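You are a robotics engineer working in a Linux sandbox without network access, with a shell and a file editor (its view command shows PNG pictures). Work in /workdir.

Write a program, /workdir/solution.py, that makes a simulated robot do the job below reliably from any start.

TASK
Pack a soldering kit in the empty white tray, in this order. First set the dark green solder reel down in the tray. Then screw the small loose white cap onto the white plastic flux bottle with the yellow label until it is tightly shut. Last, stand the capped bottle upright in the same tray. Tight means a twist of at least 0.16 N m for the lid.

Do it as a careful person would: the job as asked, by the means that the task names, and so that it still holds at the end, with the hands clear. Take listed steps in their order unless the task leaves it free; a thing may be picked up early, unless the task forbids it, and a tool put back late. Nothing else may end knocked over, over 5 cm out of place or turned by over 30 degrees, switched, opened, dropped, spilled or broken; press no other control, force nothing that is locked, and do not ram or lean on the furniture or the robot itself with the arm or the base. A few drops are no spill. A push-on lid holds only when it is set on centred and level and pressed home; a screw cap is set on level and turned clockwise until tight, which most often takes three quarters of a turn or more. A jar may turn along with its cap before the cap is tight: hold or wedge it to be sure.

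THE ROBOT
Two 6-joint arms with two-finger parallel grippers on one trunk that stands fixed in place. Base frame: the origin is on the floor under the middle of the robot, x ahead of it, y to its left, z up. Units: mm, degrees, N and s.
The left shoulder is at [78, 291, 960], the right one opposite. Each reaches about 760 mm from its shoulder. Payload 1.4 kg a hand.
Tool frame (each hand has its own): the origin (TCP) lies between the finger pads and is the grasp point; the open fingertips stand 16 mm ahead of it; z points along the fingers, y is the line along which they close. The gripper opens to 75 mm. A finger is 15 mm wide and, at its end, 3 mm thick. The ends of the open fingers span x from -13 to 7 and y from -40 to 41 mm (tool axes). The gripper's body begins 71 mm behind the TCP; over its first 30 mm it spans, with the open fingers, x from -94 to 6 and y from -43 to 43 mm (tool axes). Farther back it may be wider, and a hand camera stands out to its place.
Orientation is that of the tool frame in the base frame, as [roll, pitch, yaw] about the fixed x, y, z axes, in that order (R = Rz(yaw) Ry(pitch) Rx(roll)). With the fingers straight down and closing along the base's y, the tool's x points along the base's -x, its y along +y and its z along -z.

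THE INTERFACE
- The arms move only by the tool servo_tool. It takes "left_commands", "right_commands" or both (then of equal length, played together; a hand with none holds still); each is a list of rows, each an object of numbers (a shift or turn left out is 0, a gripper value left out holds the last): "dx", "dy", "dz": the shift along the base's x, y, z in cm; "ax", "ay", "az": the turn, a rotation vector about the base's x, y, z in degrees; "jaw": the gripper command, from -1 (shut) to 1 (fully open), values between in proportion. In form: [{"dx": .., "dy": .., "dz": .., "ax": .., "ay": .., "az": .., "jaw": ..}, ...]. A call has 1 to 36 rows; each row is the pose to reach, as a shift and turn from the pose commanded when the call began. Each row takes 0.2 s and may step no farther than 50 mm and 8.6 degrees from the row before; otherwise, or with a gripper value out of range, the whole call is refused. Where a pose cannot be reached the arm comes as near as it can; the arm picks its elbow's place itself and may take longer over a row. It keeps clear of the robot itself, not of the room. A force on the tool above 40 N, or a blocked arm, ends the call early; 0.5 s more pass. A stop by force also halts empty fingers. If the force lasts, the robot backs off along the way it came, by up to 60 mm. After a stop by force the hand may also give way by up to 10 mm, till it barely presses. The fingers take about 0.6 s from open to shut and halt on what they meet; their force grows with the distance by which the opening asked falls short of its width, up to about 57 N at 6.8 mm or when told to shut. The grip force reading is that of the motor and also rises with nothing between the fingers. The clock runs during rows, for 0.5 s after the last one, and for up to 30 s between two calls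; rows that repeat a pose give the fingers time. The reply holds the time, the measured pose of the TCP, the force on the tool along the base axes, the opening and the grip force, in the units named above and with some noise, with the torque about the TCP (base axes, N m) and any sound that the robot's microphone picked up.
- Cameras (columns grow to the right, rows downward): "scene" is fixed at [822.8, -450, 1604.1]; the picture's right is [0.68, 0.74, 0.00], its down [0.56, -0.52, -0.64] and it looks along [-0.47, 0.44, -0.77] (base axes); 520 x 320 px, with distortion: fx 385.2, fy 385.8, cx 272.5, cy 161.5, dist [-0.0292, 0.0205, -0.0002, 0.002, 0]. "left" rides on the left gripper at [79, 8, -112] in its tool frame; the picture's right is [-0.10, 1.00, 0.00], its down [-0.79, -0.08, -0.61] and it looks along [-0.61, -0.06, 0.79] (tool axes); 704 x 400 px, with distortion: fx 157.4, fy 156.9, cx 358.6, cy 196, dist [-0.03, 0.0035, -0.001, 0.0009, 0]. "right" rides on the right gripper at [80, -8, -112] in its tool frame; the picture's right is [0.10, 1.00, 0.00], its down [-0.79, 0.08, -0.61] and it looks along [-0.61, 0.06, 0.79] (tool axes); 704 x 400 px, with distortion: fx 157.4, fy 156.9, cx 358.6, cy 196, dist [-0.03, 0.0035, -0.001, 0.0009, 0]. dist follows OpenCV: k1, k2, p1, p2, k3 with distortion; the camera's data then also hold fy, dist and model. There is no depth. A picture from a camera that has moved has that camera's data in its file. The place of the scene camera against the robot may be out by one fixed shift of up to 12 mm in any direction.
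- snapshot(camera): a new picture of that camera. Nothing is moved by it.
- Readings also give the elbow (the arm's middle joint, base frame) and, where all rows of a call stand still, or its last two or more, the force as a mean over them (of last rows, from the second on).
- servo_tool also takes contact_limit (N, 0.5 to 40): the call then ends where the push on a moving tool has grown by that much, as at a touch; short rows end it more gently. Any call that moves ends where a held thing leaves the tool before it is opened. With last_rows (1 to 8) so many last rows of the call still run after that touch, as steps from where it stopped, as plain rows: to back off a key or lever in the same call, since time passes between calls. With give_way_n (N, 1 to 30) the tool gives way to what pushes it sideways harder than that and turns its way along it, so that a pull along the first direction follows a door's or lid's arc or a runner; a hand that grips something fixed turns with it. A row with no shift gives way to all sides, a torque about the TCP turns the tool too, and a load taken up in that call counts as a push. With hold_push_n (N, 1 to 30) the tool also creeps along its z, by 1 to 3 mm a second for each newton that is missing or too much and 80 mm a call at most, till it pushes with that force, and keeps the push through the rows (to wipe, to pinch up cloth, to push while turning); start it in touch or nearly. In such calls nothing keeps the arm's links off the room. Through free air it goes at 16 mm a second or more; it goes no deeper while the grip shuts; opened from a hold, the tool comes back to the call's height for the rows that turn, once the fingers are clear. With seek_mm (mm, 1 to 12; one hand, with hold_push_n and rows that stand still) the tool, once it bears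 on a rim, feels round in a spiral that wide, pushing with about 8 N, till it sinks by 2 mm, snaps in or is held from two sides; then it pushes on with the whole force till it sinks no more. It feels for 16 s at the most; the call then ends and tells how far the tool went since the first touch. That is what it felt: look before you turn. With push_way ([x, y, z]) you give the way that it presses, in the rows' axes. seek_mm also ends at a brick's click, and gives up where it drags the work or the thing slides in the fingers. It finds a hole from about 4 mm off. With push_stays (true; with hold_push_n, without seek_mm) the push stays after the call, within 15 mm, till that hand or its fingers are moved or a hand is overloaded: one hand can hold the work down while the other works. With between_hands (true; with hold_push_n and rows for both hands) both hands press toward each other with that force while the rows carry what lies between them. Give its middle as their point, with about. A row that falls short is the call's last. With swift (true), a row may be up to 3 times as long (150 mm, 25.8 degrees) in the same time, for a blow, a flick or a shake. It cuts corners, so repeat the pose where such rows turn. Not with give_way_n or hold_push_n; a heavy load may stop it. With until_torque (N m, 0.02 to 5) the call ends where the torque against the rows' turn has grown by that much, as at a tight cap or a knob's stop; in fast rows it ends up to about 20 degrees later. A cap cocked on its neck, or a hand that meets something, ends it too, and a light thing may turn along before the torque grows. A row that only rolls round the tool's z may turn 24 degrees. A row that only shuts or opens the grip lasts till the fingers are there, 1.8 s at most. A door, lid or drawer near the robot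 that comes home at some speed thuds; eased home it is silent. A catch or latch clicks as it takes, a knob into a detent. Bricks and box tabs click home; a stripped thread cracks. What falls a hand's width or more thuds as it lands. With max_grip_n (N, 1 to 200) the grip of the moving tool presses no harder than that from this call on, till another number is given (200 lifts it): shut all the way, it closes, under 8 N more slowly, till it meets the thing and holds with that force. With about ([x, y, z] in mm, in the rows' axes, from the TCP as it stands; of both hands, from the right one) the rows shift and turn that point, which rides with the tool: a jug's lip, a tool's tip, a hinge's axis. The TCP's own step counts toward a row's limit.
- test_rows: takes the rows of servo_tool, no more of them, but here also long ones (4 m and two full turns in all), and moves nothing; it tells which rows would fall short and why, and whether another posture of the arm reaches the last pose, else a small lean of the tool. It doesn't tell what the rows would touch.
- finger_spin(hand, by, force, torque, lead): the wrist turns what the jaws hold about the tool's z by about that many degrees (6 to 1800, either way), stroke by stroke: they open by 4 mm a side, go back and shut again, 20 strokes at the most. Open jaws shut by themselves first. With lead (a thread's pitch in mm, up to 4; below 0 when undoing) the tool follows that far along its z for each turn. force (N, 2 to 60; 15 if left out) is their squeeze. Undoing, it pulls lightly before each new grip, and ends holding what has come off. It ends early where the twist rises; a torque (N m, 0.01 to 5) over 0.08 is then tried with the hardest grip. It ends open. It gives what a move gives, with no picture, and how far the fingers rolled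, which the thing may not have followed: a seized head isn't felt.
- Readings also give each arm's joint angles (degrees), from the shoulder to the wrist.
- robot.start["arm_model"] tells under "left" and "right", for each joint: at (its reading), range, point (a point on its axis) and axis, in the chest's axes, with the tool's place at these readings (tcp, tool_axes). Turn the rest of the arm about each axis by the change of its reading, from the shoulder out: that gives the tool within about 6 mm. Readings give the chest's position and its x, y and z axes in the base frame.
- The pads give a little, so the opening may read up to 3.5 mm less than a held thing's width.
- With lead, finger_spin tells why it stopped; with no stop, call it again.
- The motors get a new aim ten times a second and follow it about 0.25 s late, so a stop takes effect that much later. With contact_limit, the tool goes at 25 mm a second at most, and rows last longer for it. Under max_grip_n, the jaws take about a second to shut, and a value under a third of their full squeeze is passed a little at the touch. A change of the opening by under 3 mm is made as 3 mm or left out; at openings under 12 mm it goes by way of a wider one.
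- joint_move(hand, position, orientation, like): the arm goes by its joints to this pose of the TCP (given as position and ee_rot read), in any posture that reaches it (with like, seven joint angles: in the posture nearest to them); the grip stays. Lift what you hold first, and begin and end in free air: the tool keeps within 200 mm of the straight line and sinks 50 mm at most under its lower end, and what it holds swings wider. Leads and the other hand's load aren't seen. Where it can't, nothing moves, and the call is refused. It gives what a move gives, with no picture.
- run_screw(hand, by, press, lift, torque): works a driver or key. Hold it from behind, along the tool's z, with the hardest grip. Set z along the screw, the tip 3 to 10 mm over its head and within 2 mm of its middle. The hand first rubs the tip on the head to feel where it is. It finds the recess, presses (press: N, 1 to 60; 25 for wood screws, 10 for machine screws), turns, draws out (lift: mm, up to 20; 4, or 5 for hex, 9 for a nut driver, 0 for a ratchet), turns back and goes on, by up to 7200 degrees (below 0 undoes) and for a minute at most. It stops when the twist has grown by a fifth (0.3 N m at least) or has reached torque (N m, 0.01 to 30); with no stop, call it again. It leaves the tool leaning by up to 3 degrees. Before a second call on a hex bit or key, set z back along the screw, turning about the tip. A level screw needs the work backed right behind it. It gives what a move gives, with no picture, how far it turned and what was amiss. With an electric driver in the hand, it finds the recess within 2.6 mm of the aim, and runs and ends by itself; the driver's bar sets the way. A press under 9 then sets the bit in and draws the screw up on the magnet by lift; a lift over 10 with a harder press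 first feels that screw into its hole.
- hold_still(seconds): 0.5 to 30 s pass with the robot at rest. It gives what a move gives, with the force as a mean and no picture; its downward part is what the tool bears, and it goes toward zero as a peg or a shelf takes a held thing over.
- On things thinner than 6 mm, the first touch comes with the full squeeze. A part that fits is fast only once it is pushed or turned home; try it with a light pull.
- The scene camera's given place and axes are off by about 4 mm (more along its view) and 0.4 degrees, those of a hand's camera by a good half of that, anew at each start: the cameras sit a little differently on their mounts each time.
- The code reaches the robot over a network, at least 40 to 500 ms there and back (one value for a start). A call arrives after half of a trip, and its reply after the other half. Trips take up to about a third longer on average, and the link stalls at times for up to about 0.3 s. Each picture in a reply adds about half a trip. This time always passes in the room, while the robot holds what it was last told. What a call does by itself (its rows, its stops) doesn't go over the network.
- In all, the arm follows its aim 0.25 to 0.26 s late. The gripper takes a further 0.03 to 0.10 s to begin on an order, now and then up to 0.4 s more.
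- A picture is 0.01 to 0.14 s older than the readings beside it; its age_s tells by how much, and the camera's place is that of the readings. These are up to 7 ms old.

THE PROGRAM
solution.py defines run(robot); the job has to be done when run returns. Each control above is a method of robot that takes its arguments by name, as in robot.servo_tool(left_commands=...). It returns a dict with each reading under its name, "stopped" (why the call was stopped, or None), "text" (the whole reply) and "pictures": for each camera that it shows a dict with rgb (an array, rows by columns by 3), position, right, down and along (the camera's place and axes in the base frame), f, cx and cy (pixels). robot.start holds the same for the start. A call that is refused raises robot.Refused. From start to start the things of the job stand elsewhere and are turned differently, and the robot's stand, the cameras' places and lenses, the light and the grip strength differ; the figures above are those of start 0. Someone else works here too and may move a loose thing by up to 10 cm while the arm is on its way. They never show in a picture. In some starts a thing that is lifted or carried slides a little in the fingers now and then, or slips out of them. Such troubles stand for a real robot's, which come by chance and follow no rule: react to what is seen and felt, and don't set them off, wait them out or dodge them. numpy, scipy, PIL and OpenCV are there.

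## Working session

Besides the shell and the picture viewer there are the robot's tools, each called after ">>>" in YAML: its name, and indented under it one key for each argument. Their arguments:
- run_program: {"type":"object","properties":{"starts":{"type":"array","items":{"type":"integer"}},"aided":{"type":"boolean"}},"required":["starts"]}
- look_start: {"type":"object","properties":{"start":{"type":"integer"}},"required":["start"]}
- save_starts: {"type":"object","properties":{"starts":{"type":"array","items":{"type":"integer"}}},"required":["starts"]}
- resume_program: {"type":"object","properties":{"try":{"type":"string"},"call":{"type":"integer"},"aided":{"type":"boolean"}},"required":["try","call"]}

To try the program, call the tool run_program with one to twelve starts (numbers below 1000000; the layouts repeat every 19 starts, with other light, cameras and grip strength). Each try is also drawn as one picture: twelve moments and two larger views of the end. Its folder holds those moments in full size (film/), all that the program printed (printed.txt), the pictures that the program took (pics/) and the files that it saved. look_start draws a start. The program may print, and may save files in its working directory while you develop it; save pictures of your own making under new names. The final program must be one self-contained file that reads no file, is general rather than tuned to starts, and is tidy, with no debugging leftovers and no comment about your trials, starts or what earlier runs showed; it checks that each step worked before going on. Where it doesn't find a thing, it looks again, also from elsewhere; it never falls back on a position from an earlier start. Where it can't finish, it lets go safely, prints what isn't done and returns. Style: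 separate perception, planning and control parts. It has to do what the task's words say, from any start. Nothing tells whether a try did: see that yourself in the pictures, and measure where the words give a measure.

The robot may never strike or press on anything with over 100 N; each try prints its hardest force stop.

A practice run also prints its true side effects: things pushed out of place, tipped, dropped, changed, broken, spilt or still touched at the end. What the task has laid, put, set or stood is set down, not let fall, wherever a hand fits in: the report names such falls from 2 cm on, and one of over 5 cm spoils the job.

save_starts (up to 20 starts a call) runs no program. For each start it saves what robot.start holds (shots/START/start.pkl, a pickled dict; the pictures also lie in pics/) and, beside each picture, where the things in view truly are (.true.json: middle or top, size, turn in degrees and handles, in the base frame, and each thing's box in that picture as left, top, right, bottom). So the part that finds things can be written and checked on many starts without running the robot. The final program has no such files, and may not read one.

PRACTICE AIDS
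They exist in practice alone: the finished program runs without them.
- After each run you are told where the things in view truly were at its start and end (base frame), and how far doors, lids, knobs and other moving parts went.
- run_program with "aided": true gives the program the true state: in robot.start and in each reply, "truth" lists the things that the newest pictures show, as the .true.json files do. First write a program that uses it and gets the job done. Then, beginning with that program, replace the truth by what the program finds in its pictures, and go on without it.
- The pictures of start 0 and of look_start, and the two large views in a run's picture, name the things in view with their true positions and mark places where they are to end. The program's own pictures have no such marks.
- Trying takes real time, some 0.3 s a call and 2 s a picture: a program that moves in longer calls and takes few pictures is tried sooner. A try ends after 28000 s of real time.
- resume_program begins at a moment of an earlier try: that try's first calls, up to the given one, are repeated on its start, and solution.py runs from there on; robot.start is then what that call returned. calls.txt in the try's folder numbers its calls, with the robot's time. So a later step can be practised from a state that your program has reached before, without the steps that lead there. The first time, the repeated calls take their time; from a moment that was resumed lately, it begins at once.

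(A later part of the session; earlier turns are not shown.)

```bash
cd /workdir && cat src/p3_planning.py src/p4_control.py
```

```text
# ======================================================================================
# Planning
# ======================================================================================

STROKE = (85.0, -35.0)  # a screwing stroke, as headings of the left hand from its arm's own
LAST_TWIST = (30.0, -30.0)  # the tightening stroke, as headings from that of the holding hand
BY_CAP = (0, CAP_SEAT + 20.0)  # the grip on the capped bottle by its cap
CAP_HOVER = 20.0  # the cap over the bottle's mouth, when it is lined up
HOLD_LIFT = 33.0  # raised so far, the bottle has room for both hands
HOLD_TILT, HOLD_HEIGHT = 77.0, 57.0
HOLD_WAY = ((114.0, 60.0), (59.0, 0.0), (31.0, 0.0), (4.0, 0.0))  # the holding hand so far back from the bottle and so far up


@dataclass
class Load:
    """A thing in a hand, with its pose in the tool's frame and the place where it was taken up."""
    kind: Kind
    pose: Pose
    origin: np.ndarray

    @property
    def tilt(self):
        """The tilt of the hand at which the thing is upright."""
        return float(np.degrees(np.arctan2(-self.pose.axes[0, 2], -self.pose.axes[2, 2])))

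    def hand_for(self, at, azimuth):
        """The pose of the hand that holds the thing upright with its foot at a place."""
        pose = hand_pose(at, azimuth, self.tilt)
        return pose.shifted(-pose.axes @ self.pose.at)


def azimuth_of(pose):
    return heading(np.cross(pose.axes[:, 1], UP))


def grip_on(kind, tilt, height, at):
    """A thing as it lies in the hand when gripped so."""
    return Load(kind, hand_pose(height * UP, 0, tilt).inverse(), at)


def between(start, goal, step, turn_step=6.0):
    """Poses along the straight way from start to goal, without start."""
    shift, vector = goal.at - start.at, turn_vector(goal.axes @ start.axes.T)
    count = int(max(1, np.ceil(np.linalg.norm(shift) / step), np.ceil(np.linalg.norm(vector) / turn_step)))
    return [Pose(start.at + share * shift, turn(share * vector) @ start.axes) for share in np.arange(1, count + 1) / count]


def hand_points(opening, load=None):
    """Points all over the hand, its camera and its load, in the tool's frame."""
    camera = [box((74, 102), (-20, 20), (-107, -135)), np.array([[-14, 0, -120], [74, 0, -120]])]
    wrist = [box((-140, -14), (-30, 30), (-136, -200))]
    shares = np.linspace(0, 1, 6)[:, None]
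    points = [a + shares * (b - a) for part in hand_parts(opening) + camera + wrist for a, b in combinations(part, 2)]
    return np.unique(np.vstack(points + ([load.pose.outward(body(load.kind))] if load else [])), axis=0)


class Obstacles:
    """What a hand has to keep clear of: the things on the bench, the robot's beam and the other arm."""

    def __init__(self, places, leave_out=(), other_arm=None):
        self.places = {kind: place for kind, place in places.items() if kind not in leave_out}
        self.limbs = []  # as points with a thickness around them
        if other_arm:
            tool, joints, _ = other_arm.kinematics.skeleton(other_arm.true_joints)
            links = np.linspace(joints[1:-2], joints[2:-1], 12).reshape(-1, 3)
            hand = tool.outward(hand_points(other_arm.opening, other_arm.load))
            self.limbs = [(cKDTree(links), 55.0), (cKDTree(hand), 5.0)]

    def gap(self, points):
        gaps = [100.0, np.maximum(points[:, 0] - BEAM_X, points[:, 2] - BEAM_Z).min()]
        for kind, place in self.places.items():
            local = place.inward(points)
            if kind is TRAY:
                beside = np.abs(np.max(np.abs(local[:, :2]) - TRAY_HALF, axis=1) + TRAY_WALL / 2) - TRAY_WALL / 2
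            else:
                narrow = kind in (BOTTLE, CAPPED) and local[:, 2] > BOTTLE_BODY[-1][1]
                beside = np.hypot(local[:, 0], local[:, 1]) - np.where(narrow, CAP.radius, kind.radius)
            gaps.append(np.maximum(beside, local[:, 2] - kind.height).min())
        for limb, thickness in self.limbs:
            gaps.append(limb.query(points, distance_upper_bound=thickness + 55.0)[0].min() - thickness)
        return float(min(gaps))

    def room(self, points):
        """Like gap, but also to the bench and to the equipment at its back."""
        equipment = np.maximum(EQUIPMENT_X - points[:, 0], points[:, 2] - EQUIPMENT_Z)
        return min(self.gap(points), points[:, 2].min() - BENCH_Z, equipment.min())


def detours(kinematics, start, end):
    """Sets of joint angles to pass on the way between two postures, the likeliest to serve first."""
    yield []
    shifts = np.vstack([np.zeros(3), box((0, -60, 60), (0, -60, 60), (30, 70))])
    for shift in shifts[np.argsort(np.linalg.norm(shifts, axis=1))]:
        poses = [kinematics.forward(joints).shifted(shift) for joints in (start, end)]
        line = [kinematics.inverse(poses[0], start)]
        for pose in between(*poses, 80.0, 20.0):
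            line.append(kinematics.inverse(pose, line[-1]))
        for vias in (line[:1], line[-1:], [line[0], line[-1]], line):
            if all(joints is not None and np.abs(joints - (start + end) / 2).max() < 120.0 for joints in vias):
                yield vias
    bends = np.random.default_rng(0).normal([0, -12, 0, 0, 0, 0], [8, 10, 14, 14, 5, 10], (150, 6))
    for bend in bends[np.argsort(np.linalg.norm(bends * [1, 1, 0.7, 0.4, 0.3, 0.2], axis=1))]:
        yield from ([joints + bend for joints in vias] for vias in ([(start + end) / 2], [start], [end], [start, end]))


def route(arm, goal, obstacles):
    """True joint angles along a way to a pose that keeps clear of everything."""
    kinematics, points = arm.kinematics, hand_points(arm.opening, arm.load)
    start, end = arm.true_joints, kinematics.inverse(goal)
    if end is None:
        raise Setback(f"the {arm.name} hand can't reach its goal")
    ends = [(pose.at, obstacles.room(pose.outward(points))) for pose in (arm.pose, goal)]
    low, high = kinematics.limits + arm.offsets + [[4.0], [-4.0]]
    low[2] = LEAST_BEND

    def clear(joints, margin):
        pose = kinematics.forward(joints)
        need = min(margin, *(room + 0.2 * np.linalg.norm(pose.at - at) for at, room in ends)) - 3.0
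        return obstacles.room(pose.outward(points)) > need

    for margin in (25.0, 13.0):
        for vias in detours(kinematics, start, end):
            corners = [start, *(np.clip(joints, low, high) for joints in vias), end]
            path = [joints for a, b in zip(corners, corners[1:])
                    for joints in np.linspace(a, b, 2 + int(np.abs((b - a) / [2, 2, 3, 5, 5, 5]).max()))[1:]]
            if all(clear(path[k], margin) and clear(path[-1 - k], margin) for k in range((len(path) + 1) // 2)):
                return path
    raise Setback(f"no clear way for the {arm.name} hand")


def hover_rise(load):
    """How far over its grip the hand has its fingertips clear of the thing's top."""
    return load.kind.height + 14.0 + FINGER_AHEAD - (load.hand_for(np.zeros(3), 0.0).at[2])


def grip_azimuth(arm, load, at, obstacles, slack=2.5):
    """The best heading of the hand for taking a thing at a place or leaving it there; None if there is none."""
    options, points = [], hand_points(JAW_OPEN if load.kind is not CAP else 50.0)
    for swing in (0, 20, -20, 40, -40, 60, -60, 80, -80, 100, -100):
        pose = load.hand_for(at, arm.heading_to(at) + swing)
        gap = obstacles.gap(pose.outward(points))
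        if gap > 7.0:
            options.append((abs(swing) / 5 - min(gap, 25.0), swing, pose))
    for _, swing, pose in sorted(options, key=lambda option: option[0]):
        if all(arm.reaches(pose.shifted(rise * UP), slack) for rise in (0.0, hover_rise(load))):
            return arm.heading_to(at) + swing
    return None


def plan_transfer(arms, kind, spots, places):
    """The arm and the grip with which a thing can be taken to one of the spots; None if there is none."""
    at, obstacles = places[kind].at, Obstacles(places, [kind])
    for arm in sorted(arms, key=lambda each: level_distance(each.kinematics.base, at)):
        for tilt, height in kind.grips:
            load = grip_on(kind, tilt, height, at)
            azimuth = grip_azimuth(arm, load, at, obstacles)
            if azimuth is not None and any(grip_azimuth(arm, load, spot, obstacles, 4.0) is not None for spot in spots):
                return arm, load, azimuth
    return None


def carry_height(arm, goal, obstacles):
    """The lowest rise over its goal at which a load gets there upright and clear of everything."""
    points = hand_points(arm.opening, arm.load)
    for rise in (20.0, 45.0, 65.0, 150.0):
        end = goal.shifted(rise * UP)
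        path = between(arm.pose.shifted((end.at[2] - arm.pose.at[2]) * UP), end, 15.0)
        gaps = [obstacles.gap(pose.outward(points)) for pose in path]
        if min(gaps) > 10.0 and all(arm.reaches(pose, 1.0) for pose in path[::4]):
            return rise
    raise Setback(f"no clear way for the {arm.load.kind.name}")


def tray_spots(kind, places):
    """Places for a thing in the tray, best first. The reel leaves the half on the bottle's side free."""
    tray = places[TRAY]
    if kind is REEL:
        spots = tray.outward([[x, y, TRAY_FLOOR] for x in (0, -15, 15) for y in (-48, 48)])
        return sorted(spots[:2], key=lambda spot: spot[1]) + list(spots[2:])
    spots = tray.outward(box(np.linspace(-30, 30, 5), np.linspace(-60, 60, 13), (TRAY_FLOOR,)))
    obstacles = Obstacles(places, [kind])
    gaps = np.array([obstacles.gap(spot + body(kind)) for spot in spots])
    return [spots[k] for k in np.argsort(-gaps)[:6] if gaps[k] > 8.0]


def bench_spots(kind, near, places, edge):
    """Free places on the bench for a thing, those nearest to a point first."""
    front = min(place.at[0] for place in places.values()) if edge is None else edge + 38.0
    spots = box(np.arange(front, EQUIPMENT_X - 60.0, 10.0), np.arange(-400.0, 401.0, 10.0), (BENCH_Z,))
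    free = np.ones(len(spots), bool)
    for other, place in places.items():
        if other is TRAY:
            free &= np.max(np.abs(place.inward(spots)[:, :2]) - TRAY_HALF, axis=1) > kind.radius + 25.0
        elif other is not kind:
            free &= np.linalg.norm(spots - place.at, axis=1) > kind.radius + other.radius + 35.0
    return sorted(spots[free], key=lambda spot: level_distance(spot, near))


def cap_grip(left, at, places):
    """The arm, the grip and the heading for taking the cap from straight above; None if that can't be done there."""
    load = grip_on(CAP, *CAP.grips[0], at)
    azimuth = grip_azimuth(left, load, at, Obstacles(places, [CAP]))
    return None if azimuth is None else (left, load, azimuth)


def handy_cap_spots(left, spots, places):
    """The first few of the spots from which the cap can be taken for screwing it on."""
    return list(islice((spot for spot in spots if cap_grip(left, spot, places)), 10))


def hold_way(bottle, azimuth):
    """The holding hand's poses on its way in to a bottle whose foot is at a place. The last one is the grip."""
    ahead = turn(azimuth * UP)[:, 0]
    return [hand_pose(bottle + (HOLD_HEIGHT + rise) * UP - back * ahead, azimuth, HOLD_TILT) for back, rise in HOLD_WAY]


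def plan_capping(left, right, at, places, slack, room):
    """The heading of the holding hand, if a bottle can be capped at a place with that much to spare; else None."""
    obstacles, points = Obstacles(places, [BOTTLE, CAPPED, CAP]), hand_points(JAW_OPEN)
    raised, options = at + HOLD_LIFT * UP, []
    for swing in (0, -12, 12, -24, -36, -48):
        azimuth = right.heading_to(at) + swing
        holding = hold_way(raised, azimuth)
        gap = min(obstacles.gap(pose.outward(points)) for pose in holding + between(*holding[:2], 30.0))
        if gap > room:
            options.append((abs(swing) / 5 - min(gap, 30.0), azimuth, holding))
    cap, own = grip_on(CAP, 0, BY_CAP[1] - CAP_SEAT, at), left.heading_to(at)
    screwing = [(BOTTLE.height + CAP_HOVER, own + STROKE[0])] + [(CAP_SEAT, own + swing) for swing in (0.0, *STROKE)]
    if options and all(left.reaches(cap.hand_for(at + height * UP, azimuth), slack) for height, azimuth in screwing):
        for _, azimuth, holding in sorted(options, key=lambda option: option[0]):
            twisting = [cap.hand_for(raised + CAP_SEAT * UP, azimuth + twist) for twist in (LAST_TWIST[0], 0.0)]
            if all(right.reaches(pose, slack) for pose in holding) and all(left.reaches(pose, slack) for pose in twisting):
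                return azimuth
    return None


def bars_cap(left, spot, places):
    """Whether a bottle on this spot would be what keeps the hand from taking the cap."""
    others = {kind: place for kind, place in places.items() if kind is not BOTTLE}
    return (CAP in places and cap_grip(left, places[CAP].at, others) is not None
            and cap_grip(left, places[CAP].at, {**others, BOTTLE: Pose(spot)}) is None)


def capping_spot(left, right, spots, places):
    """The first of the spots where a bottle can be capped with ample room, or else with enough of it; or None."""
    spots = [spot for spot in spots if level_distance(spot, left.kinematics.base) < 450.0]
    for slack, room in ((4.5, 30.0), (4.5, 18.0), (2.5, 12.0)):
        for spot in spots:
            if plan_capping(left, right, spot, places, slack, room) is not None and not bars_cap(left, spot, places):
                return spot
    return None


# ======================================================================================
# Control
# ======================================================================================

STICTION = np.array([0.17, 0.7, 0.4, 0.25, 0.25, 0.3])  # by how much each joint trails its command, give or take a third
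STIFFNESS = np.array([80.0, 80.0, 80.0, 10.0, 10.0, 10.0])  # N m per radian
ROWS_PER_CALL = 36


class Arm(ArmModel):
    """Moves one hand by true poses: makes up for the joints' offsets, sag and stiction."""

    def __init__(self, robot, side, estimator):
        super().__init__(robot.start, side, estimator)
        self.robot, self.aim = robot, self.joints.copy()
        self.sag = self.unloaded = np.zeros(6)
        self.push, self.planned = 0.0, None
        self.load_width, self.gape = 0.0, JAW_OPEN

    @property
    def holds(self):
        """Whether the load is still between the fingers."""
        return self.load is not None and self.opening > self.load_width - 6.0

    def _send(self, aims, opening=None, **options):
        origin, rows = self.nominal.forward(self.aim), []
        for aim in aims:
            pose = self.nominal.forward(aim)
            values = np.r_[(pose.at - origin.at) / 10, turn_vector(pose.axes @ origin.axes.T)]
            rows.append(dict(zip(("dx", "dy", "dz", "ax", "ay", "az"), np.round(values, 4).tolist())))
            if opening is not None:
                rows[-1]["jaw"] = 2 * opening / JAW_OPEN - 1
        try:
            self.read(self.robot.servo_tool(**{f"{self.name}_commands": rows}, **options))
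        except self.robot.Refused as refusal:
            raise Setback(f"the {self.name} arm has refused to move: {refusal}") from refusal
        self.aim = aims[-1]
        if self.reply["stopped"] or "out of reach" in self.reply["text"]:
            self.aim, self.push = self.joints + self.sag, 0.0
            raise Setback(f"the {self.name} arm was stopped: {self.reply['stopped'] or 'out of reach'}")

    def flex(self, true_joints, push):
        """How far the joints give when the load presses down with this force; below 0, the hand bears that weight."""
        tool, jacobian = self.nominal.chain(true_joints)
        lever = tool.axes @ self.load.pose.outward(self.load.kind.height / 2 * UP) if self.load else np.zeros(3)
        levers = np.degrees(jacobian[2]) + np.cross(jacobian[3:].T, lever)[:, 2]
        return np.degrees(-push * levers / 1000 / STIFFNESS)

    @property
    def trail(self):
        """By how much the joints are behind their command, beyond what is accounted for."""
        return self.aim - self.sag - self.flex(self.true_joints, self.push) - self.joints

    def run(self, path, push=None):
        """Runs through true joint angles, one set to a row, while the downward push goes over to the given one."""
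        push = self.push if push is None else push
        band = STICTION if self.push > 0 else np.clip(np.abs(self.trail), STICTION, 1.3 * STICTION)
        joints, lead = self.planned if self.push > 0 else (self.joints, np.clip(self.trail, -band, band))
        aims, last = [], self.aim
        for true_joints, force in zip(path, np.linspace(self.push, push, len(path) + 1)[1:]):
            following = true_joints - self.offsets
            lead = np.clip(lead + 12 * STICTION * (following - joints), -band, band)
            joints = following
            aim = np.clip(joints + self.sag + lead + self.flex(true_joints, force), *self.nominal.limits)
            rows = len(between(self.nominal.forward(last), self.nominal.forward(aim), 42.0, 7.5))
            aims += list(np.linspace(last, aim, rows + 1)[1:])
            last = aim
        self.push, self.planned = push, (joints, lead)
        for first in range(0, len(aims), ROWS_PER_CALL):
            self._send(aims[first:first + ROWS_PER_CALL])
        if self.load and not self.holds:
            raise Setback(f"the {self.load.kind.name} has slipped out of the {self.name} hand")

    def follow(self, poses, push=None):
        path = [self.true_joints]
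        for pose in poses:
            path.append(self.kinematics.inverse(pose, path[-1]))
            if path[-1] is None:
                raise Setback(f"the {self.name} hand can't reach its goal")
        self.run(path[1:], push)

    def move(self, goal, step=20.0):
        self.follow(between(self.pose, goal, step))

    def settle(self, goal, tolerance=2.0, step=20.0):
        """Moves to a pose in free air and corrects till it is within tolerance."""
        for _ in range(4):
            miss = max(np.linalg.norm(goal.at - self.pose.at), 2 * np.linalg.norm(turn_vector(goal.axes @ self.pose.axes.T)))
            if miss < tolerance:
                return
            self.move(goal, min(step, miss / 2.9))
            self.sag = self.sag + 0.5 * (self.trail - np.clip(self.trail, -1.3 * STICTION, 1.3 * STICTION))
        if np.linalg.norm(goal.at - self.pose.at) > 5.0 + tolerance:
            raise Setback(f"something is in the way of the {self.name} hand")

    def touch_down(self, goal):
        """Comes down to a pose in which the hand or its load rests on something, and presses lightly."""
        self.move(goal, 2.5)
        self.sag = self.unloaded if self.load else self.sag
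        self.follow([goal] * 4, 2.5)

    def lift(self, rise):
        """Takes the load's weight, and raises it."""
        goal, self.unloaded = self.pose.shifted(rise * UP), self.sag
        self.follow(between(self.pose, self.pose.shifted(2.0 * UP), 0.7), -self.load.kind.weight)
        self.settle(goal, 3.0, 5.0)

    def lower(self, goal):
        """Brings the load down to where it stands on something, and hands its weight over."""
        self.touch_down(goal)
        self.follow([self.pose] * 2, 0.0)

    def open(self, gape=None):
        """Opens the fingers so wide, or else as wide as they were before the last grip."""
        self.load, self.push, self.gape = None, 0.0, gape or self.gape
        self._send([self.aim] * 3, self.gape)

    def close_on(self, kind):
        """Grips, and checks that what is between the fingers is as wide as a thing of this kind."""
        self._send([self.aim] * 3, 0.0, max_grip_n=kind.squeeze)
        self.load_width = self.opening
        if not -5.0 < self.opening - 2 * kind.radius < 3.0:
            raise Setback(f"the {self.name} hand has missed the {kind.name}")
```

```bash
cd /workdir && cat src/p5_task.py
```

```text
# ======================================================================================
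# The task
# ======================================================================================

ATTEMPTS = 5
CAP_OPENING = 44.0  # the fingers around the cap
SCREW_PUSH = 10.0  # presses the cap into the thread and keeps the bottle from turning along
TIGHT = 0.3  # N m that both hands have to feel; well over the 0.16 asked for, as the readings are rough


class Packer:
    def __init__(self, robot):
        self.robot = robot
        estimator = Estimator()
        self.arms = self.left, self.right = Arm(robot, "left", estimator), Arm(robot, "right", estimator)
        self.tracker = Tracker(robot, self.arms, estimator)
        self.places = self.tracker.places
        self.edge = None

    # ---- Getting about and looking ---------------------------------------------------

    def obstacles(self, arm):
        return Obstacles(self.places, other_arm=self.other(arm))

    def other(self, arm):
        return self.right if arm is self.left else self.left

    def travel(self, arm, goal):
        arm.run(route(arm, goal, self.obstacles(arm)))

    def lookouts(self, arm):
        """Poses from which a hand overlooks its half of the bench. It waits at the last one."""
        side = 1 if arm is self.left else -1
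        return [hand_pose([x, side * y, z], side * azimuth, tilt)
                for x, y, z, azimuth, tilt in ((400, 200, 970, -5, 35), (350, 350, 960, -40, 10), (270, 380, 1000, 0, 0))]

    def park(self, arm):
        if np.linalg.norm(arm.pose.at - self.lookouts(arm)[-1].at) > 30.0:
            self.travel(arm, self.lookouts(arm)[-1])

    def glance(self):
        """Takes in what the three cameras show at the start."""
        pictures = self.robot.start["pictures"]
        self.edge = front_edge(View(pictures["scene"]))
        for eye in (self.tracker.scene, *self.arms):
            self.tracker.look(eye, pictures[eye.name])

    def survey(self):
        """Finds the things, and lets both arms learn their joints' offsets on the way."""
        for arm in self.arms:
            for pose in self.lookouts(arm):
                self.travel(arm, pose)
                self.tracker.look(arm)

    def find(self, *kinds, anew=False):
        """Looks from more and more places till the places of these things are known, or till they are seen anew."""
        missing = {kind for kind in kinds if anew or kind not in self.places}
        for arm, pose in [(None, None)] + [(arm, pose) for arm in self.arms for pose in self.lookouts(arm)]:
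            if missing:
                if arm:
                    self.park(self.other(arm))
                    self.travel(arm, pose)
                missing -= set(self.tracker.look(arm))
        for kind in missing:
            self.tracker.note(kind)
        if missing:
            raise Setback(f"the {missing.pop().name} is nowhere to be seen")

    def locate(self, arm, kind):
        """A thing's place as the hand's camera sees it now."""
        if kind not in self.tracker.look(arm):
            self.tracker.note(kind)
            raise Setback(f"the {kind.name} is no longer where it was")
        return self.places[kind].at

    def free_spots(self, kind, near):
        return bench_spots(kind, near, self.places, self.edge)

    # ---- Taking and leaving things ---------------------------------------------------

    def take(self, kind, plan):
        """Grips a thing where it stands. plan gives the arm, the grip and the heading for it."""
        for _ in range(4):
            choice = plan()
            if choice is None:
                raise Setback(f"no hand can get at the {kind.name}")
            arm, load, azimuth = choice
            self.park(self.other(arm))
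            arm.open(CAP_OPENING if kind is CAP else JAW_OPEN)
            self.travel(arm, load.hand_for(load.origin + hover_rise(load) * UP, azimuth))
            at = self.locate(arm, kind)
            if level_distance(at, load.origin) < 15.0:
                break
        else:
            raise Setback(f"the {kind.name} keeps moving")
        for rise in (hover_rise(load) - 8.0, 8.0):
            arm.settle(load.hand_for(at + rise * UP, azimuth), step=12.0)
            seen = kind in self.tracker.look(arm) or rise == 8.0  # between the fingers it may be hard to make out
            if not seen or kind not in self.places or level_distance(at, self.places[kind].at) > 6.0:
                raise Setback(f"the {kind.name} is no longer where it was")
            at = self.places[kind].at
        if kind is CAP and abs(load.tilt) < 1.0:
            arm.touch_down(load.hand_for(at - 2.0 * UP, azimuth))
            arm.learn_from_touch(at[2])
            in_hand = Pose(np.append(arm.pose.inward(at)[:2], FINGER_AHEAD), arm.pose.axes.T)
        else:
            arm.settle(load.hand_for(at, azimuth), 3.0, 3.0)
            in_hand = None
        self.grip(arm, kind, at, kind, in_hand)
        return arm

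    def grip(self, arm, kind, at, by, in_hand=None):
        """Closes the fingers on that part of a thing which by names."""
        arm.close_on(by)
        arm.load = Load(kind, in_hand or arm.pose.inverse() * Pose(at), at)
        arm.load.pose.at[1] = 0.0
        self.tracker.note(kind)

    def choose(self, arm, spots, last=None):
        """The first of the spots where the load can be left, with the heading for it. Sticks to the last choice."""
        obstacles = self.obstacles(arm)
        for spot in sorted(spots, key=lambda each: last is None or level_distance(each, last) > 8.0):
            azimuth = grip_azimuth(arm, arm.load, spot, obstacles)
            if azimuth is not None:
                return spot, azimuth
        raise Setback(f"there is no place for the {arm.load.kind.name}")

    def watch_load(self, arm, gripped):
        """Takes a look, and checks that the load still lies in the hand much as it was gripped."""
        self.tracker.look(arm)
        slide = (arm.pose * gripped).inverse() * arm.pose * arm.load.pose
        if np.linalg.norm(slide.outward(arm.load.kind.height / 2 * UP) - arm.load.kind.height / 2 * UP) > 12.0 or slide.axes[2, 2] < 0.97:
            raise Setback(f"the {arm.load.kind.name} has slid in the fingers")

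    def leave(self, arm, spots):
        """Carries the load to the first place that suits among those that spots gives, and sets it down."""
        gripped, at = arm.load.pose, None
        arm.lift(15.0)
        for _ in range(8):
            self.watch_load(arm, gripped)
            at, azimuth = self.choose(arm, spots(), at)
            goal = arm.load.hand_for(at, azimuth)
            if level_distance(arm.pose.at, goal.at) < 12.0:
                break
            end = goal.shifted(carry_height(arm, goal, self.obstacles(arm)) * UP)
            rise = end.at[2] - arm.pose.at[2]
            if rise > 8.0:
                arm.settle(arm.pose.shifted(rise * UP), 4.0, 12.0)
            else:
                arm.move(end, 15.0)
        else:
            raise Setback(f"the place for the {arm.load.kind.name} keeps moving")
        arm.settle(arm.load.hand_for(at + 12.0 * UP, azimuth), 3.0, 10.0)
        self.tracker.look(arm)
        self.set_down(arm, at, azimuth)

    def set_down(self, arm, at, azimuth):
        """Stands the load on a place, lets go and rises clear of it."""
        load = arm.load
        arm.lower(load.hand_for(at, azimuth))
        self.tracker.note(load.kind, arm.pose.outward(load.pose.at))
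        arm.open()
        arm.move(arm.pose.shifted(hover_rise(load) * UP), 12.0)

    def transfer(self, kind, spots):
        arm = self.take(kind, lambda: plan_transfer(self.arms, kind, spots(), self.places))
        self.leave(arm, spots)
        if kind not in self.tracker.look(arm):
            self.find(kind, anew=True)

    def pack(self, kind):
        """Stands a thing in the tray. One that has dropped into it is set down anew, if a hand can get at it."""
        self.find(kind, TRAY)

        def spots():
            return tray_spots(kind, self.places)

        if not self.tracker.in_tray(self.places[kind].at) or plan_transfer(self.arms, kind, spots(), self.places):
            self.transfer(kind, spots)
        if not self.tracker.in_tray(self.places[kind].at):
            raise Setback(f"the {kind.name} stands beside the tray")

    # ---- Capping the bottle ----------------------------------------------------------

    def make_capping_room(self, bottle):
        """Moves the bottle, if it can't be capped where it stands; first the cap, if that takes up the only place."""
        at = self.places[bottle].at
        if plan_capping(*self.arms, at, self.places, 3.0, 14.0) is not None:
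            return
        spot = capping_spot(*self.arms, [at] + self.free_spots(bottle, at), self.places)
        if spot is None:
            others = {kind: place for kind, place in self.places.items() if kind is not CAP}
            spot = capping_spot(*self.arms, bench_spots(bottle, at, others, self.edge), others)
            if spot is None:
                raise Setback("there is no place to cap the bottle")
            aside = [each for each in self.free_spots(CAP, self.places[CAP].at) if level_distance(each, spot) > 90.0]
            aside = handy_cap_spots(self.left, aside, {**self.places, bottle: Pose(spot)})
            self.transfer(CAP, lambda: aside)
        if level_distance(spot, at) > 0.0:
            self.transfer(bottle, lambda: [spot])

    def take_cap(self):
        """Takes the cap from above with the left hand; if it lies out of reach for that, fetches it nearer first."""
        def plan():
            return cap_grip(self.left, self.places[CAP].at, self.places)

        if plan() is None:
            spots = handy_cap_spots(self.left, self.free_spots(CAP, self.left.kinematics.base + [350.0, -50.0, 0.0]), self.places)
            self.transfer(CAP, lambda: spots)
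        self.take(CAP, plan)

    def bring_cap(self):
        """Carries the cap over the bottle. Returns the heading of the hand."""
        arm = self.left
        self.tracker.look(arm)
        gripped = arm.load.pose
        arm.lift(20.0)
        for _ in range(4):
            self.watch_load(arm, gripped)
            aimed = self.places[BOTTLE].at
            if plan_capping(*self.arms, aimed, self.places, 0.0, 6.0) is None:
                raise Setback("the bottle has been moved out of reach")
            azimuth = arm.heading_to(aimed) + STROKE[0]
            self.travel(arm, arm.load.hand_for(aimed + (BOTTLE.height + CAP_HOVER) * UP, azimuth))
            at = self.locate(arm, BOTTLE)
            if level_distance(at, aimed) < 12.0:
                arm.settle(arm.load.hand_for(at + (BOTTLE.height + 12.0) * UP, azimuth), 3.0)
                return azimuth
        raise Setback("the bottle keeps moving")

    def seat_cap(self, azimuth):
        """Dabs the cap down on the neck, lining it up anew by what each touch shows, till it sinks on."""
        arm = self.left
        at = self.locate(arm, BOTTLE)
        rim = arm.load.hand_for(at + BOTTLE.height * UP, azimuth)
        aside = np.cross(UP, turn(arm.heading_to(at) * UP)[:, 0])
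        for count in range(12):
            corners = [arm.pose, arm.pose.shifted((rim.at[2] + 10.0 - arm.pose.at[2]) * UP),
                       rim.shifted(16.0 * UP + 5.0 * aside), rim.shifted(9.0 * UP), rim.shifted(-4.0 * UP)]
            arm.follow([pose for a, b, step in zip(corners, corners[1:], (4, 3, 2, 1.2)) for pose in between(a, b, step)])
            lag, miss = rim.at - arm.pose.at, None
            if lag[2] < 1.5:
                self.tracker.load_rests_at(arm, at[2] + BOTTLE.height)
                miss = self.tracker.cap_miss(arm)
            spiral = 0.15 * count * turn(137.5 * count * UP)[:, 0]
            rim = Pose(arm.pose.at + lag * LEVEL + spiral + (0.0 if miss is None else 0.8 * miss), rim.axes)
            if (miss is None or np.linalg.norm(miss) < 1.5) and self.press_cap(at[2] + CAP_SEAT + 5.0):
                break
        else:
            raise Setback("the cap won't go onto the neck")
        at = self.locate(arm, BOTTLE)
        if level_distance(at, arm.pose.outward(arm.load.pose.at)) > 8.0:
            raise Setback("the cap has gone down beside the neck")
        arm.load = Load(CAPPED, arm.load.pose * Pose(-CAP_SEAT * UP), at)
        self.tracker.exchange(BOTTLE, CAPPED)
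        self.tracker.note(CAPPED)

    def press_cap(self, height):
        """Presses the cap down for as long as it sinks. Returns whether its foot has got below a height."""
        arm = self.left
        while True:
            before = arm.pose
            arm.follow(between(before, before.shifted(-8.0 * UP), 1.5))
            low = arm.pose.outward(arm.load.pose.at)[2] < height
            if low or before.at[2] - arm.pose.at[2] < 1.5:
                return low

    def screw(self):
        """One clockwise stroke with the bottle standing on the bench."""
        arm = self.left
        at = arm.load.origin
        poses = [arm.load.hand_for(at, arm.heading_to(at) + swing) for swing in np.linspace(*STROKE, 25)]
        arm.follow([poses[0]] * 3, SCREW_PUSH)
        arm.follow(poses)
        arm.follow([poses[-1]] * 4, 0.0)
        self.release_cap()

    def grip_cap(self, azimuth):
        """Takes a new grip on the cap that sits on the bottle."""
        arm = self.left
        at = self.places[CAPPED].at
        load = grip_on(CAPPED, *BY_CAP, at)
        if np.linalg.norm(arm.pose.at - load.hand_for(at, azimuth).at) > 10.0:
            arm.open(CAP_OPENING)
            self.travel(arm, load.hand_for(at + hover_rise(load) * UP, azimuth))
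            at = self.locate(arm, CAPPED)
        arm.settle(load.hand_for(at + 5.0 * UP, azimuth), 3.0, 12.0)
        at = self.locate(arm, CAPPED)
        arm.settle(load.hand_for(at, azimuth))
        try:
            self.grip(arm, CAPPED, at, CAP)
        except Setback:
            if abs(arm.opening - 2 * BOTTLE_NECK[0][0]) < 4.0:
                self.tracker.exchange(CAPPED, BOTTLE)
            raise

    def release_cap(self):
        arm = self.left
        self.tracker.note(CAPPED, arm.pose.outward(arm.load.pose.outward(CAP_SEAT * UP)))
        arm.open()

    def raise_by_cap(self, azimuth):
        """Lifts the bottle, and brings the other hand up to its body."""
        left, right = self.arms
        at = left.load.origin
        raised = at + HOLD_LIFT * UP
        right.open(JAW_OPEN)
        self.travel(right, hold_way(raised, azimuth)[0])
        left.lift(HOLD_LIFT)
        right.move(hold_way(raised, azimuth)[1], 10.0)
        for stage in (2, 3):
            view = self.tracker.view(right)
            sighting = sight(view, CAPPED, Pose(raised), 15.0, 4.0)
            if sighting is None:
                if sight(view, BOTTLE, Pose(at), 15.0, 4.0):
                    self.tracker.exchange(CAPPED, BOTTLE)
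                    self.tracker.note(BOTTLE, at)
                    left.load = Load(CAP, left.load.pose * Pose(CAP_SEAT * UP), self.free_spots(CAP, at)[0])
                raise Setback("the bottle hasn't come up with its cap")
            raised = sighting.pose.at
            right.settle(hold_way(raised, azimuth)[stage], 2.0, 10.0)

    def twist(self):
        """Turns the cap on against the holding hand. Returns the torque that both hands feel at the end."""
        left, right = self.arms
        left.read(right.reply)
        start, right_rest, left_rest = left.pose, right.twist, left.twist
        centre = start.outward(left.load.pose.outward(CAP_SEAT * UP))
        for done in np.arange(0.0, LAST_TWIST[0] - LAST_TWIST[1], 6.0):
            left.follow([start.turned(-(done + step) * UP, centre) for step in (2.0, 4.0, 6.0, 6.0)])
            right.read(left.reply)
            torque = min(left.twist - left_rest - 0.1, right_rest - right.twist)
            if torque > TIGHT or not left.reaches(start.turned(-(done + 12.0) * UP, centre), 0.0):
                break
        left.move(left.pose)
        return torque

    def tighten(self):
        """Twists the cap while the other hand holds the bottle. Returns the torque reached."""
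        left, right = self.arms
        azimuth = plan_capping(left, right, self.places[CAPPED].at, self.places, -1.0, 7.0)
        if azimuth is None:
            raise Setback("there is no room for the holding hand")
        self.grip_cap(azimuth + LAST_TWIST[0])
        try:
            self.raise_by_cap(azimuth)
            right.close_on(CAPPED)
            torque = self.twist()
        finally:
            self.withdraw_holding_hand(azimuth)
        left.lower(left.load.hand_for(left.load.origin, azimuth_of(left.pose)))
        self.release_cap()
        return torque

    def withdraw_holding_hand(self, azimuth):
        left, right = self.arms
        if level_distance(right.pose.at, left.pose.at) < HOLD_WAY[0][0] - 15.0:
            right.open()
            for pose in hold_way(left.pose.at - BY_CAP[1] * UP, azimuth)[1::-1]:
                right.move(pose, 12.0)

    def cap_bottle(self):
        if BOTTLE in self.tracker.kinds:
            self.find(BOTTLE, CAP, TRAY)
            self.make_capping_room(BOTTLE)
            self.take_cap()
            self.seat_cap(self.bring_cap())
            self.screw()
        else:
            self.find(CAPPED, TRAY)
            self.make_capping_room(CAPPED)
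        for _ in range(3):
            self.grip_cap(self.left.heading_to(self.places[CAPPED].at) + STROKE[0])
            self.screw()
            torque = self.tighten()
            if torque > TIGHT:
                print(f"The cap is tight: both hands felt at least {torque:.2f} N m.")
                self.left.move(self.left.pose.shifted(28.0 * UP), 10.0)
                return
        raise Setback("the cap doesn't get tight")

    # ---- Getting out of trouble ------------------------------------------------------

    def put_back(self, arm):
        """Sets the load down where it was taken up, or else near there."""
        load = arm.load
        at = np.append(arm.pose.outward(load.pose.at)[:2], load.origin[2])
        azimuth = azimuth_of(arm.pose)
        if level_distance(at, load.origin) > 15.0:
            arm.move(arm.pose.shifted(15.0 * UP), 5.0)
            at, azimuth = self.choose(arm, self.free_spots(load.kind, load.origin)[:60])
            self.travel(arm, load.hand_for(at + 20.0 * UP, azimuth))
            self.tracker.look(arm)
        self.set_down(arm, at, azimuth)

    def recover(self):
        """Empties the hands safely, takes them out of the way and looks at how things stand."""
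        for arm in self.arms:
            for _ in range(3):
                if arm.holds:
                    with suppress(Setback):
                        self.put_back(arm)
            with suppress(Setback):
                if arm.holds:
                    foot = arm.pose.outward(arm.load.pose.at)
                    self.set_down(arm, np.append(foot[:2], self.tracker.floor(foot)), azimuth_of(arm.pose))
            with suppress(Setback):
                arm.open()
                arm.move(arm.pose.shifted(np.clip(BENCH_Z + CAPPED.height + 35.0 - arm.pose.at[2], 0.0, 100.0) * UP))
        self.tracker.look()
        for arm in self.arms:
            with suppress(Setback):
                self.park(arm)
        self.tracker.look()

    # ---- The whole job ---------------------------------------------------------------

    def finish(self):
        """Takes the hands clear, and checks that the kit is in the tray."""
        for arm in self.arms:
            self.park(arm)
        for kind in (REEL, CAPPED):
            self.find(kind, TRAY, anew=True)
            if not self.tracker.in_tray(self.places[kind].at):
                self.pack(kind)
        for arm in self.arms:
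            self.park(arm)

    def work(self):
        """Does the steps in their order. Returns those that aren't done."""
        steps = [("look over the bench", self.survey),
                 ("set the reel down in the tray", lambda: self.pack(REEL)),
                 ("screw the cap tightly onto the bottle", self.cap_bottle),
                 ("stand the capped bottle in the tray", lambda: self.pack(CAPPED)),
                 ("check the packed kit", self.finish)]
        self.glance()
        for number, (name, step) in enumerate(steps):
            for _ in range(ATTEMPTS):
                try:
                    step()
                    break
                except Setback as setback:
                    print(f"While trying to {name}: {setback}.")
                    self.recover()
            else:
                return [name for name, _ in steps[number:]]
        return []


def run(robot):
    undone = Packer(robot).work()
    print("Not done: " + "; ".join(undone) + "." if undone else "The kit is packed.")
```

```bash
cd /workdir && cat dev/trace.py && cat dev/replay.py && cat dev/ed.py && cat dev/off.py && ls runs | tail -30 && ls runs/030_start37 | head -20
```

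```text
# ---------------- development tracing ----------------
import pickle, sys, traceback, time
np.set_printoptions(suppress=True, precision=1, linewidth=200)
NAMES={'tray':'parts tray','reel':'solder reel','cap':'lid','bottle':'flux bottle','capped bottle':'flux bottle'}
DEV=dict(truth={},views=[],clock=0,depth=0,last={})
STOP_AT_SETBACK=False
import builtins
LOG=[]
def say(*a): LOG.append(' '.join(map(str,(f"{DEV['clock']:6.1f}",' '*DEV['depth'],*a))))
def print(*a,**k):
    LOG.append(' '.join(map(str,a))); builtins.print(' '.join(map(str,a))[:160])
def true_foot(name):
    t=DEV['truth'].get(NAMES[name])
    if t: return np.array([t['centre'][0],t['centre'][1],t['foot_top_z'][0]])
class Spy:
    def __init__(s,r): s.r=r; s.start=r.start; s.Refused=r.Refused; s.n=0; s.eat(r.start)
    def eat(s,rep):
        DEV['clock']=rep.get('clock',DEV['clock'])
        for t in rep.get('truth',[]) or []:
            n=t['name']
            if n in NAMES.values():
                DEV['truth'][n]=t; o=DEV['last'].get(n)
                if o is None or np.linalg.norm(np.subtract(o['centre'],t['centre']))>4 or abs(o['tilt']-t['tilt'])>3:
                    if o is not None and not any(a.load and (NAMES[a.load.kind.name]==n or a.load.kind is CAPPED and n=='lid') for a in P.arms): say(f'   * call {s.n}',n,t['centre'],'tilt',t['tilt'],'yaw',t['yaw'])
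                    DEV['last'][n]=t
        txt=[l for l in rep.get('text','').split('\n') if l and not l.startswith(('left_','right_','chest','clock','left joints','right joints'))]
        if txt and 'left_position' in rep and s.n: say(f'   ! call {s.n}',txt)
    def __getattr__(s,k):
        def f(**kw):
            s.n+=1; rep=getattr(s.r,k)(**kw); s.eat(rep); DEV['n']=s.n; return rep
        return f
def wrap(cls,name,show=None):
    f=getattr(cls,name)
    def g(self,*a,**k):
        say(name,*[getattr(x,'name',getattr(x,'side',None)) or (x.at if isinstance(x,Pose) else x if isinstance(x,(np.ndarray,float)) else '') for x in a],f"[{DEV.get('n')}]"); DEV['depth']+=1
        try: r=f(self,*a,**k)
        finally: DEV['depth']-=1
        if show: show(self,a,r)
        return r
    setattr(cls,name,g)
for n in [n for n in vars(Packer) if not n.startswith('_') and n not in('other','lookouts','locate','work','park','find','obstacles','choose','free_spots','watch_load','grip')]: wrap(Packer,n)
wrap(Arm,'close_on',lambda s,a,r:say('  width',s.opening,'sag',s.sag))
_view=Tracker.view
def view(self,arm,picture=None):
    v=_view(self,arm,picture)
    DEV['views'].append(dict(n=DEV.get('n',0),cam=arm.name,png=cv2.imencode('.png',v.rgb)[1],pose=(v.pose.at,v.pose.axes),focal=v.focal,centre=v.centre,lens=v.lens,truth=dict(DEV['truth']),
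        hands=[(a.name,a.pose.at,a.pose.axes,a.opening,a.load and (a.load.kind.name,a.load.pose.at.copy(),a.load.pose.axes)) for a in self.arms],places={k.name:(p.at,p.axes) for k,p in self.places.items()},kinds=[k.name for k in self.kinds],doubt=self.doubt(arm)))
    return v
Tracker.view=view
_look=Tracker.look
def look(self,arm=None,picture=None):
    seen=_look(self,arm,picture); o=[]
    for k in seen:
        t=true_foot(k.name); p=(arm.pose*arm.load.pose).at if arm and arm.load and arm.load.kind is k else self.places[k].at
        o.append(f"{k.name}{np.round(p-t,1) if t is not None else np.round(p)}")
    say('look',len(DEV['views'])-1,arm.name if arm else 'scene',*o,(f'| load {arm.load.pose.at} tilt {arm.load.tilt:.1f} sag {arm.sag}' if arm and arm.load else ''))
    return seen
Tracker.look=look
_miss=Tracker.cap_miss
def cap_miss(self,arm):
    r=_miss(self,arm); T=DEV['truth']
    say('   miss',len(DEV['views'])-1,r,'true',np.subtract(T['flux bottle']['centre'],T['lid']['centre']) if 'lid' in T else None,'tilt',T.get('flux bottle',{}).get('tilt')); return r
Tracker.cap_miss=cap_miss
_follow=Arm.follow
def follow(self,poses,push=None):
    _follow(self,poses,push); T=DEV['truth']; push=self.push>0
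    if self.load and self.load.kind in (CAP,CAPPED) and self.name=='left' and self.pose.at[2]>870 and (push or P.right.opening<60 or self.load.kind is CAP and self.pose.at[2]<900) and 'lid' in T:
        say('   cap',self.pose.at-poses[-1].at,'az',round(azimuth_of(self.pose)),'rel',(T['lid']['yaw']-T['flux bottle']['yaw'])%360,np.subtract(T['lid']['centre'],T['flux bottle']['centre']),'Mz',self.twist,self.reply['right_moment'][2])
    elif self.load and self.load.kind in (CAP,CAPPED) and self.name=='left' and self.pose.at[2]>870 and (push or P.right.opening<60):
        say('   cap',self.pose.at-poses[-1].at,'az',round(azimuth_of(self.pose)),'Mz',self.twist,self.reply['right_moment'][2])
Arm.follow=follow
_send=Arm._send
def send(self,*a,**k):
    j0,a0=self.joints.copy(),self.aim.copy()
    try: _send(self,*a,**k)
    finally:
        DEV.setdefault('moves',[]).append(dict(side=self.name,j0=j0,a0=a0,aims=np.array(a[0]),j1=self.joints.copy(),flex=self.flex(self.true_joints,self.push),push=self.push,sag=self.sag.copy(),load=self.load and self.load.kind.name,n=DEV['n'],at=self.pose.at))
        t=self.load and DEV['truth'].get(NAMES[self.load.kind.name])
        if t:
            p=self.pose.inward(t['centre']); o=DEV.get('inhand')
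            if o is None or o[0] is not self.load or np.linalg.norm(p-o[1])>2.5 or abs(t['tilt']-o[2])>3:
                say(f"   # call {DEV['n']} in hand",p,'tilt',t['tilt'],'believed',self.load.pose.outward(self.load.kind.height/2*UP),'z',t['foot_top_z'][0],'w',self.opening); DEV['inhand']=(self.load,p,t['tilt'])
        if not self.load and self is P.left: pass
Arm._send=send
_init=Packer.__init__
def init(self,robot):
    global P; P=self; _init(self,robot)
Packer.__init__=init
_run=run
def run(robot):
    pickle.dump(dict(robot.start),open('start.pkl','wb'))
    try: _run(Spy(robot))
    except Exception: LOG.append(traceback.format_exc()); builtins.print(LOG[-1][-500:])
    finally:
        pickle.dump(DEV['views'],open('views.pkl','wb')); pickle.dump(DEV.get('moves'),open('moves.pkl','wb'))
        say('edge',P.edge,'offsets',*[P.tracker.estimator[n] for n in ('left','right','scene')],'cpu',round(time.process_time()))

        open('trace.txt','w').write('\n'.join(LOG))
"""replays the recorded views of runs through the tracker"""
exec(open("/workdir/dev/batch.py").read().split("\nif __na"+"me__")[0])
class Fake:
    def __init__(s,st): s.start=st
def start_of(run):
    n=int(run.split('start')[-1]); f=run+'/start.pkl'
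    return pickle.load(open(f if os.path.exists(f) else f'/workdir/shots/{n}/start.pkl','rb'))
import os
def replay(run,hook=None):
    p=Packer(Fake(start_of(run))); tr=p.tracker; V=load_views(run); washeld=set(); out=[]
    if V[1]['cam']=='scene' and V[1]['n']==0: V=[None]+V[1:]
    for i,d in enumerate(V):
        if d is None: continue
        pic=rawpic(run,d); eye=tr.scene
        for a,h in zip(p.arms,d['hands']):
            if d['cam']==a.name:
                eye=a; j=a.nominal.inverse(View(pic).pose*a.given_mount.inverse()); a.joints=j
            else:
                j=a.kinematics.inverse(Pose(h[1],h[2]))
                if j is not None: a.joints=j-a.offsets
            a.opening=h[3]; a.load=h[4] and Load(KINDS[h[4][0]],Pose(h[4][1].copy(),h[4][2]),None)
        kinds=[KINDS[k] for k in d['kinds']]
        if (CAPPED in kinds)!=(CAPPED in tr.kinds):
            tr.exchange(*((BOTTLE,CAPPED) if CAPPED in kinds else (CAPPED,BOTTLE))); tr.note(CAP)
            if CAPPED in kinds and 'capped bottle' in d['places']: tr.note(CAPPED,true_pose(d,'bottle').at)
        held={a.load.kind for a in p.arms if a.load}
        for k in held: tr.note(k)
        for k in washeld-held:
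            if k.name in d['places']: tr.note(k,true_pose(d,k.name).at+[2,-2,0])
        washeld=held
        if held and eye is p.right and not eye.load: continue
        if hook: hook(i,d,p,eye,pic)
        seen=tr.look(eye,pic)
        E={k:tr.places[k].at-true_pose(d,k.name).at for k in seen if k not in held and true_pose(d,k.name) is not None}
        yaw=(heading(tr.places[TRAY].axes[:,0])-heading(true_pose(d,'tray').axes[:,0])+90)%180-90 if TRAY in seen else 0
        out.append((i,d['cam'],E,yaw,seen))
    return out
def one(run):
    out=replay(run); E=[(np.linalg.norm(e[:2]),i,c,k.name,e) for i,c,D,_,_ in out for k,e in D.items()]
    cnt={k.name[:4]:sum(k in o[4] for o in out) for k in (TRAY,REEL,CAP,BOTTLE,CAPPED)}
    s=f"{run[-11:]} views {len(out)} {cnt} rms {np.sqrt(np.mean([e[0]**2 for e in E])):.1f} "+' '.join(f'{i}{c[0]}:{k}{np.round(e[:2]).astype(int)}' for d,i,c,k,e in E if d>8)+' '.join(f' {i}{c[0]}:yaw{y:.0f}' for i,c,_,y,_ in out if abs(y)>3)
    return s
if __name__=='__main__':
    from multiprocessing import Pool
    cv2.setNumThreads(1)
    runs=sorted(r for a in sys.argv[1:] for r in glob.glob(f'/workdir/runs/{a}*'))
    with Pool(2) as pool:
        for s in pool.imap(one,runs): print(s,flush=True)
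def sub(p,a,b,n=1):
    s=open(p).read(); assert a in s,(p,a); open(p,'w').write(s.replace(a,b,n))
def cut(p,a,b,new):
    s=open(p).read(); i=s.index(a); j=s.index(b,i) if b else len(s); open(p,'w').write(s[:i]+new+s[j:])
H,P,M,L,C,T=['/workdir/src/'+n for n in ('p0_head.py','p1_perception.py','p2_model.py','p3_planning.py','p4_control.py','p5_task.py')]
"""offline access to the views of a run"""
import sys, glob, pickle, numpy as np, cv2
np.set_printoptions(suppress=True, precision=2, linewidth=180)
exec(''.join(open(f).read() for f in sorted(glob.glob('/workdir/src/p*.py'))))
KINDS={k.name:k for k in (TRAY,REEL,CAP,BOTTLE,CAPPED)}
NAMES={'tray':'parts tray','reel':'solder reel','cap':'lid','bottle':'flux bottle','capped bottle':'flux bottle'}
def views(run):
    run=sorted(glob.glob(f'/workdir/runs/{run}*'))[-1]
    return pickle.load(open(run+'/views.pkl','rb'))
def mk(d,mask=True):
    at,ax=d['pose']
    v=View(dict(rgb=cv2.imdecode(d['png'],1),position=at,right=ax[:,0],down=ax[:,1],along=ax[:,2],f=d['focal'][0],fy=d['focal'][1],cx=d['centre'][0],cy=d['centre'][1],dist=d['lens']))
    if mask: v=v.without(Pose(h[1],h[2]).outward(part) for h in d['hands'] for part in hand_parts(h[3]))
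    return v
def true_pose(d,name):
    t=d['truth'].get(NAMES[name])
    if t is None: return None
    return Pose(np.array([t['centre'][0],t['centre'][1],t['foot_top_z'][0]]),turn((t['yaw'] if name=='tray' else 0)*UP))
def draw(v,items=(),zoom=2,crop=None,shade=True,gamma=1):
    im=v.rgb.copy()
    if gamma!=1: im=np.uint8(255*(im/255)**gamma)
    im=cv2.resize(im,None,fx=zoom,fy=zoom,interpolation=cv2.INTER_CUBIC)
    if shade:
        for c in cv2.findContours(cv2.resize(v.clear,None,fx=zoom,fy=zoom,interpolation=cv2.INTER_NEAREST),cv2.RETR_LIST,cv2.CHAIN_APPROX_NONE)[0]: cv2.polylines(im,[c],True,(0,120,255),1)
    for kind,pose,col in items:
        for pts,_ in EDGES[kind](v,pose):
            for p in v.project(pts): cv2.circle(im,tuple(np.int32(np.round((p+0.5)*zoom-0.5)).tolist()),0 if zoom<4 else 1,col,-1)
    if crop is not None:
        c,h=crop; c=np.int32((np.array(c)+.5)*zoom); h=int(h*zoom); im=cv2.copyMakeBorder(im,h,h,h,h,0); c=np.clip(c,0,[im.shape[1]-2*h,im.shape[0]-2*h]); im=im[c[1]:c[1]+2*h,c[0]:c[0]+2*h].copy()
    return im
def sheet(ims,cols,out):
    H=max(i.shape[0] for i in ims); W=max(i.shape[1] for i in ims)
    rows=(len(ims)+cols-1)//cols; S=np.zeros((rows*H,cols*W,3),np.uint8)
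    for k,i in enumerate(ims): S[k//cols*H:k//cols*H+i.shape[0],k%cols*W:k%cols*W+i.shape[1]]=i
    cv2.imwrite('/workdir/view/'+out,S[:,:,::-1])
def quality(v,kind,p,turns=()):
    s=fit_outline(v,EDGES[kind],p,4,3,[UP] if kind is TRAY else turns)
    if s is None: return 0,None
    st,off,_,_=edge_profiles(v,EDGES[kind],s.pose,1.5,np.zeros((0,3)))
    return float(np.mean(st[:,len(off)//2]/(st.max(1)+3))),s
def tune(setp,x0,steps,items,rounds=3):
    x=np.array(x0,float); steps=np.array(steps,float)
    def f(x):
        setp(x); return np.mean([quality(*i)[0] for i in items])
    best=f(x); print('start',x,round(best,4))
    for r in range(rounds):
        for k in range(len(x)):
            for sg in (1,-1):
                moved=False
                while True:
                    y=x.copy(); y[k]+=sg*steps[k]; q=f(y)
                    if q>best+2e-4: best,x,moved=q,y,True
                    else: break
                if moved: break
        print(r,x,round(best,4)); steps=steps*0.6
    setp(x); return x
028_start19
028_start20
028_start22
028_start23
028_start24
028_start25
028_start26
028_start27
028_start28
028_start29
028_start30
028_start31
029_start19
029_start20
029_start23
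029_start25
029_start27
029_start29
030_start30
030_start33
030_start34
030_start36
030_start37
030_start38
030_start39
030_start40
030_start41
030_start42
030_start43
030_start44
calls.txt
film
film.png
moves.pkl
pics
printed.txt
solution.py
start.pkl
trace.txt
views.pkl
```

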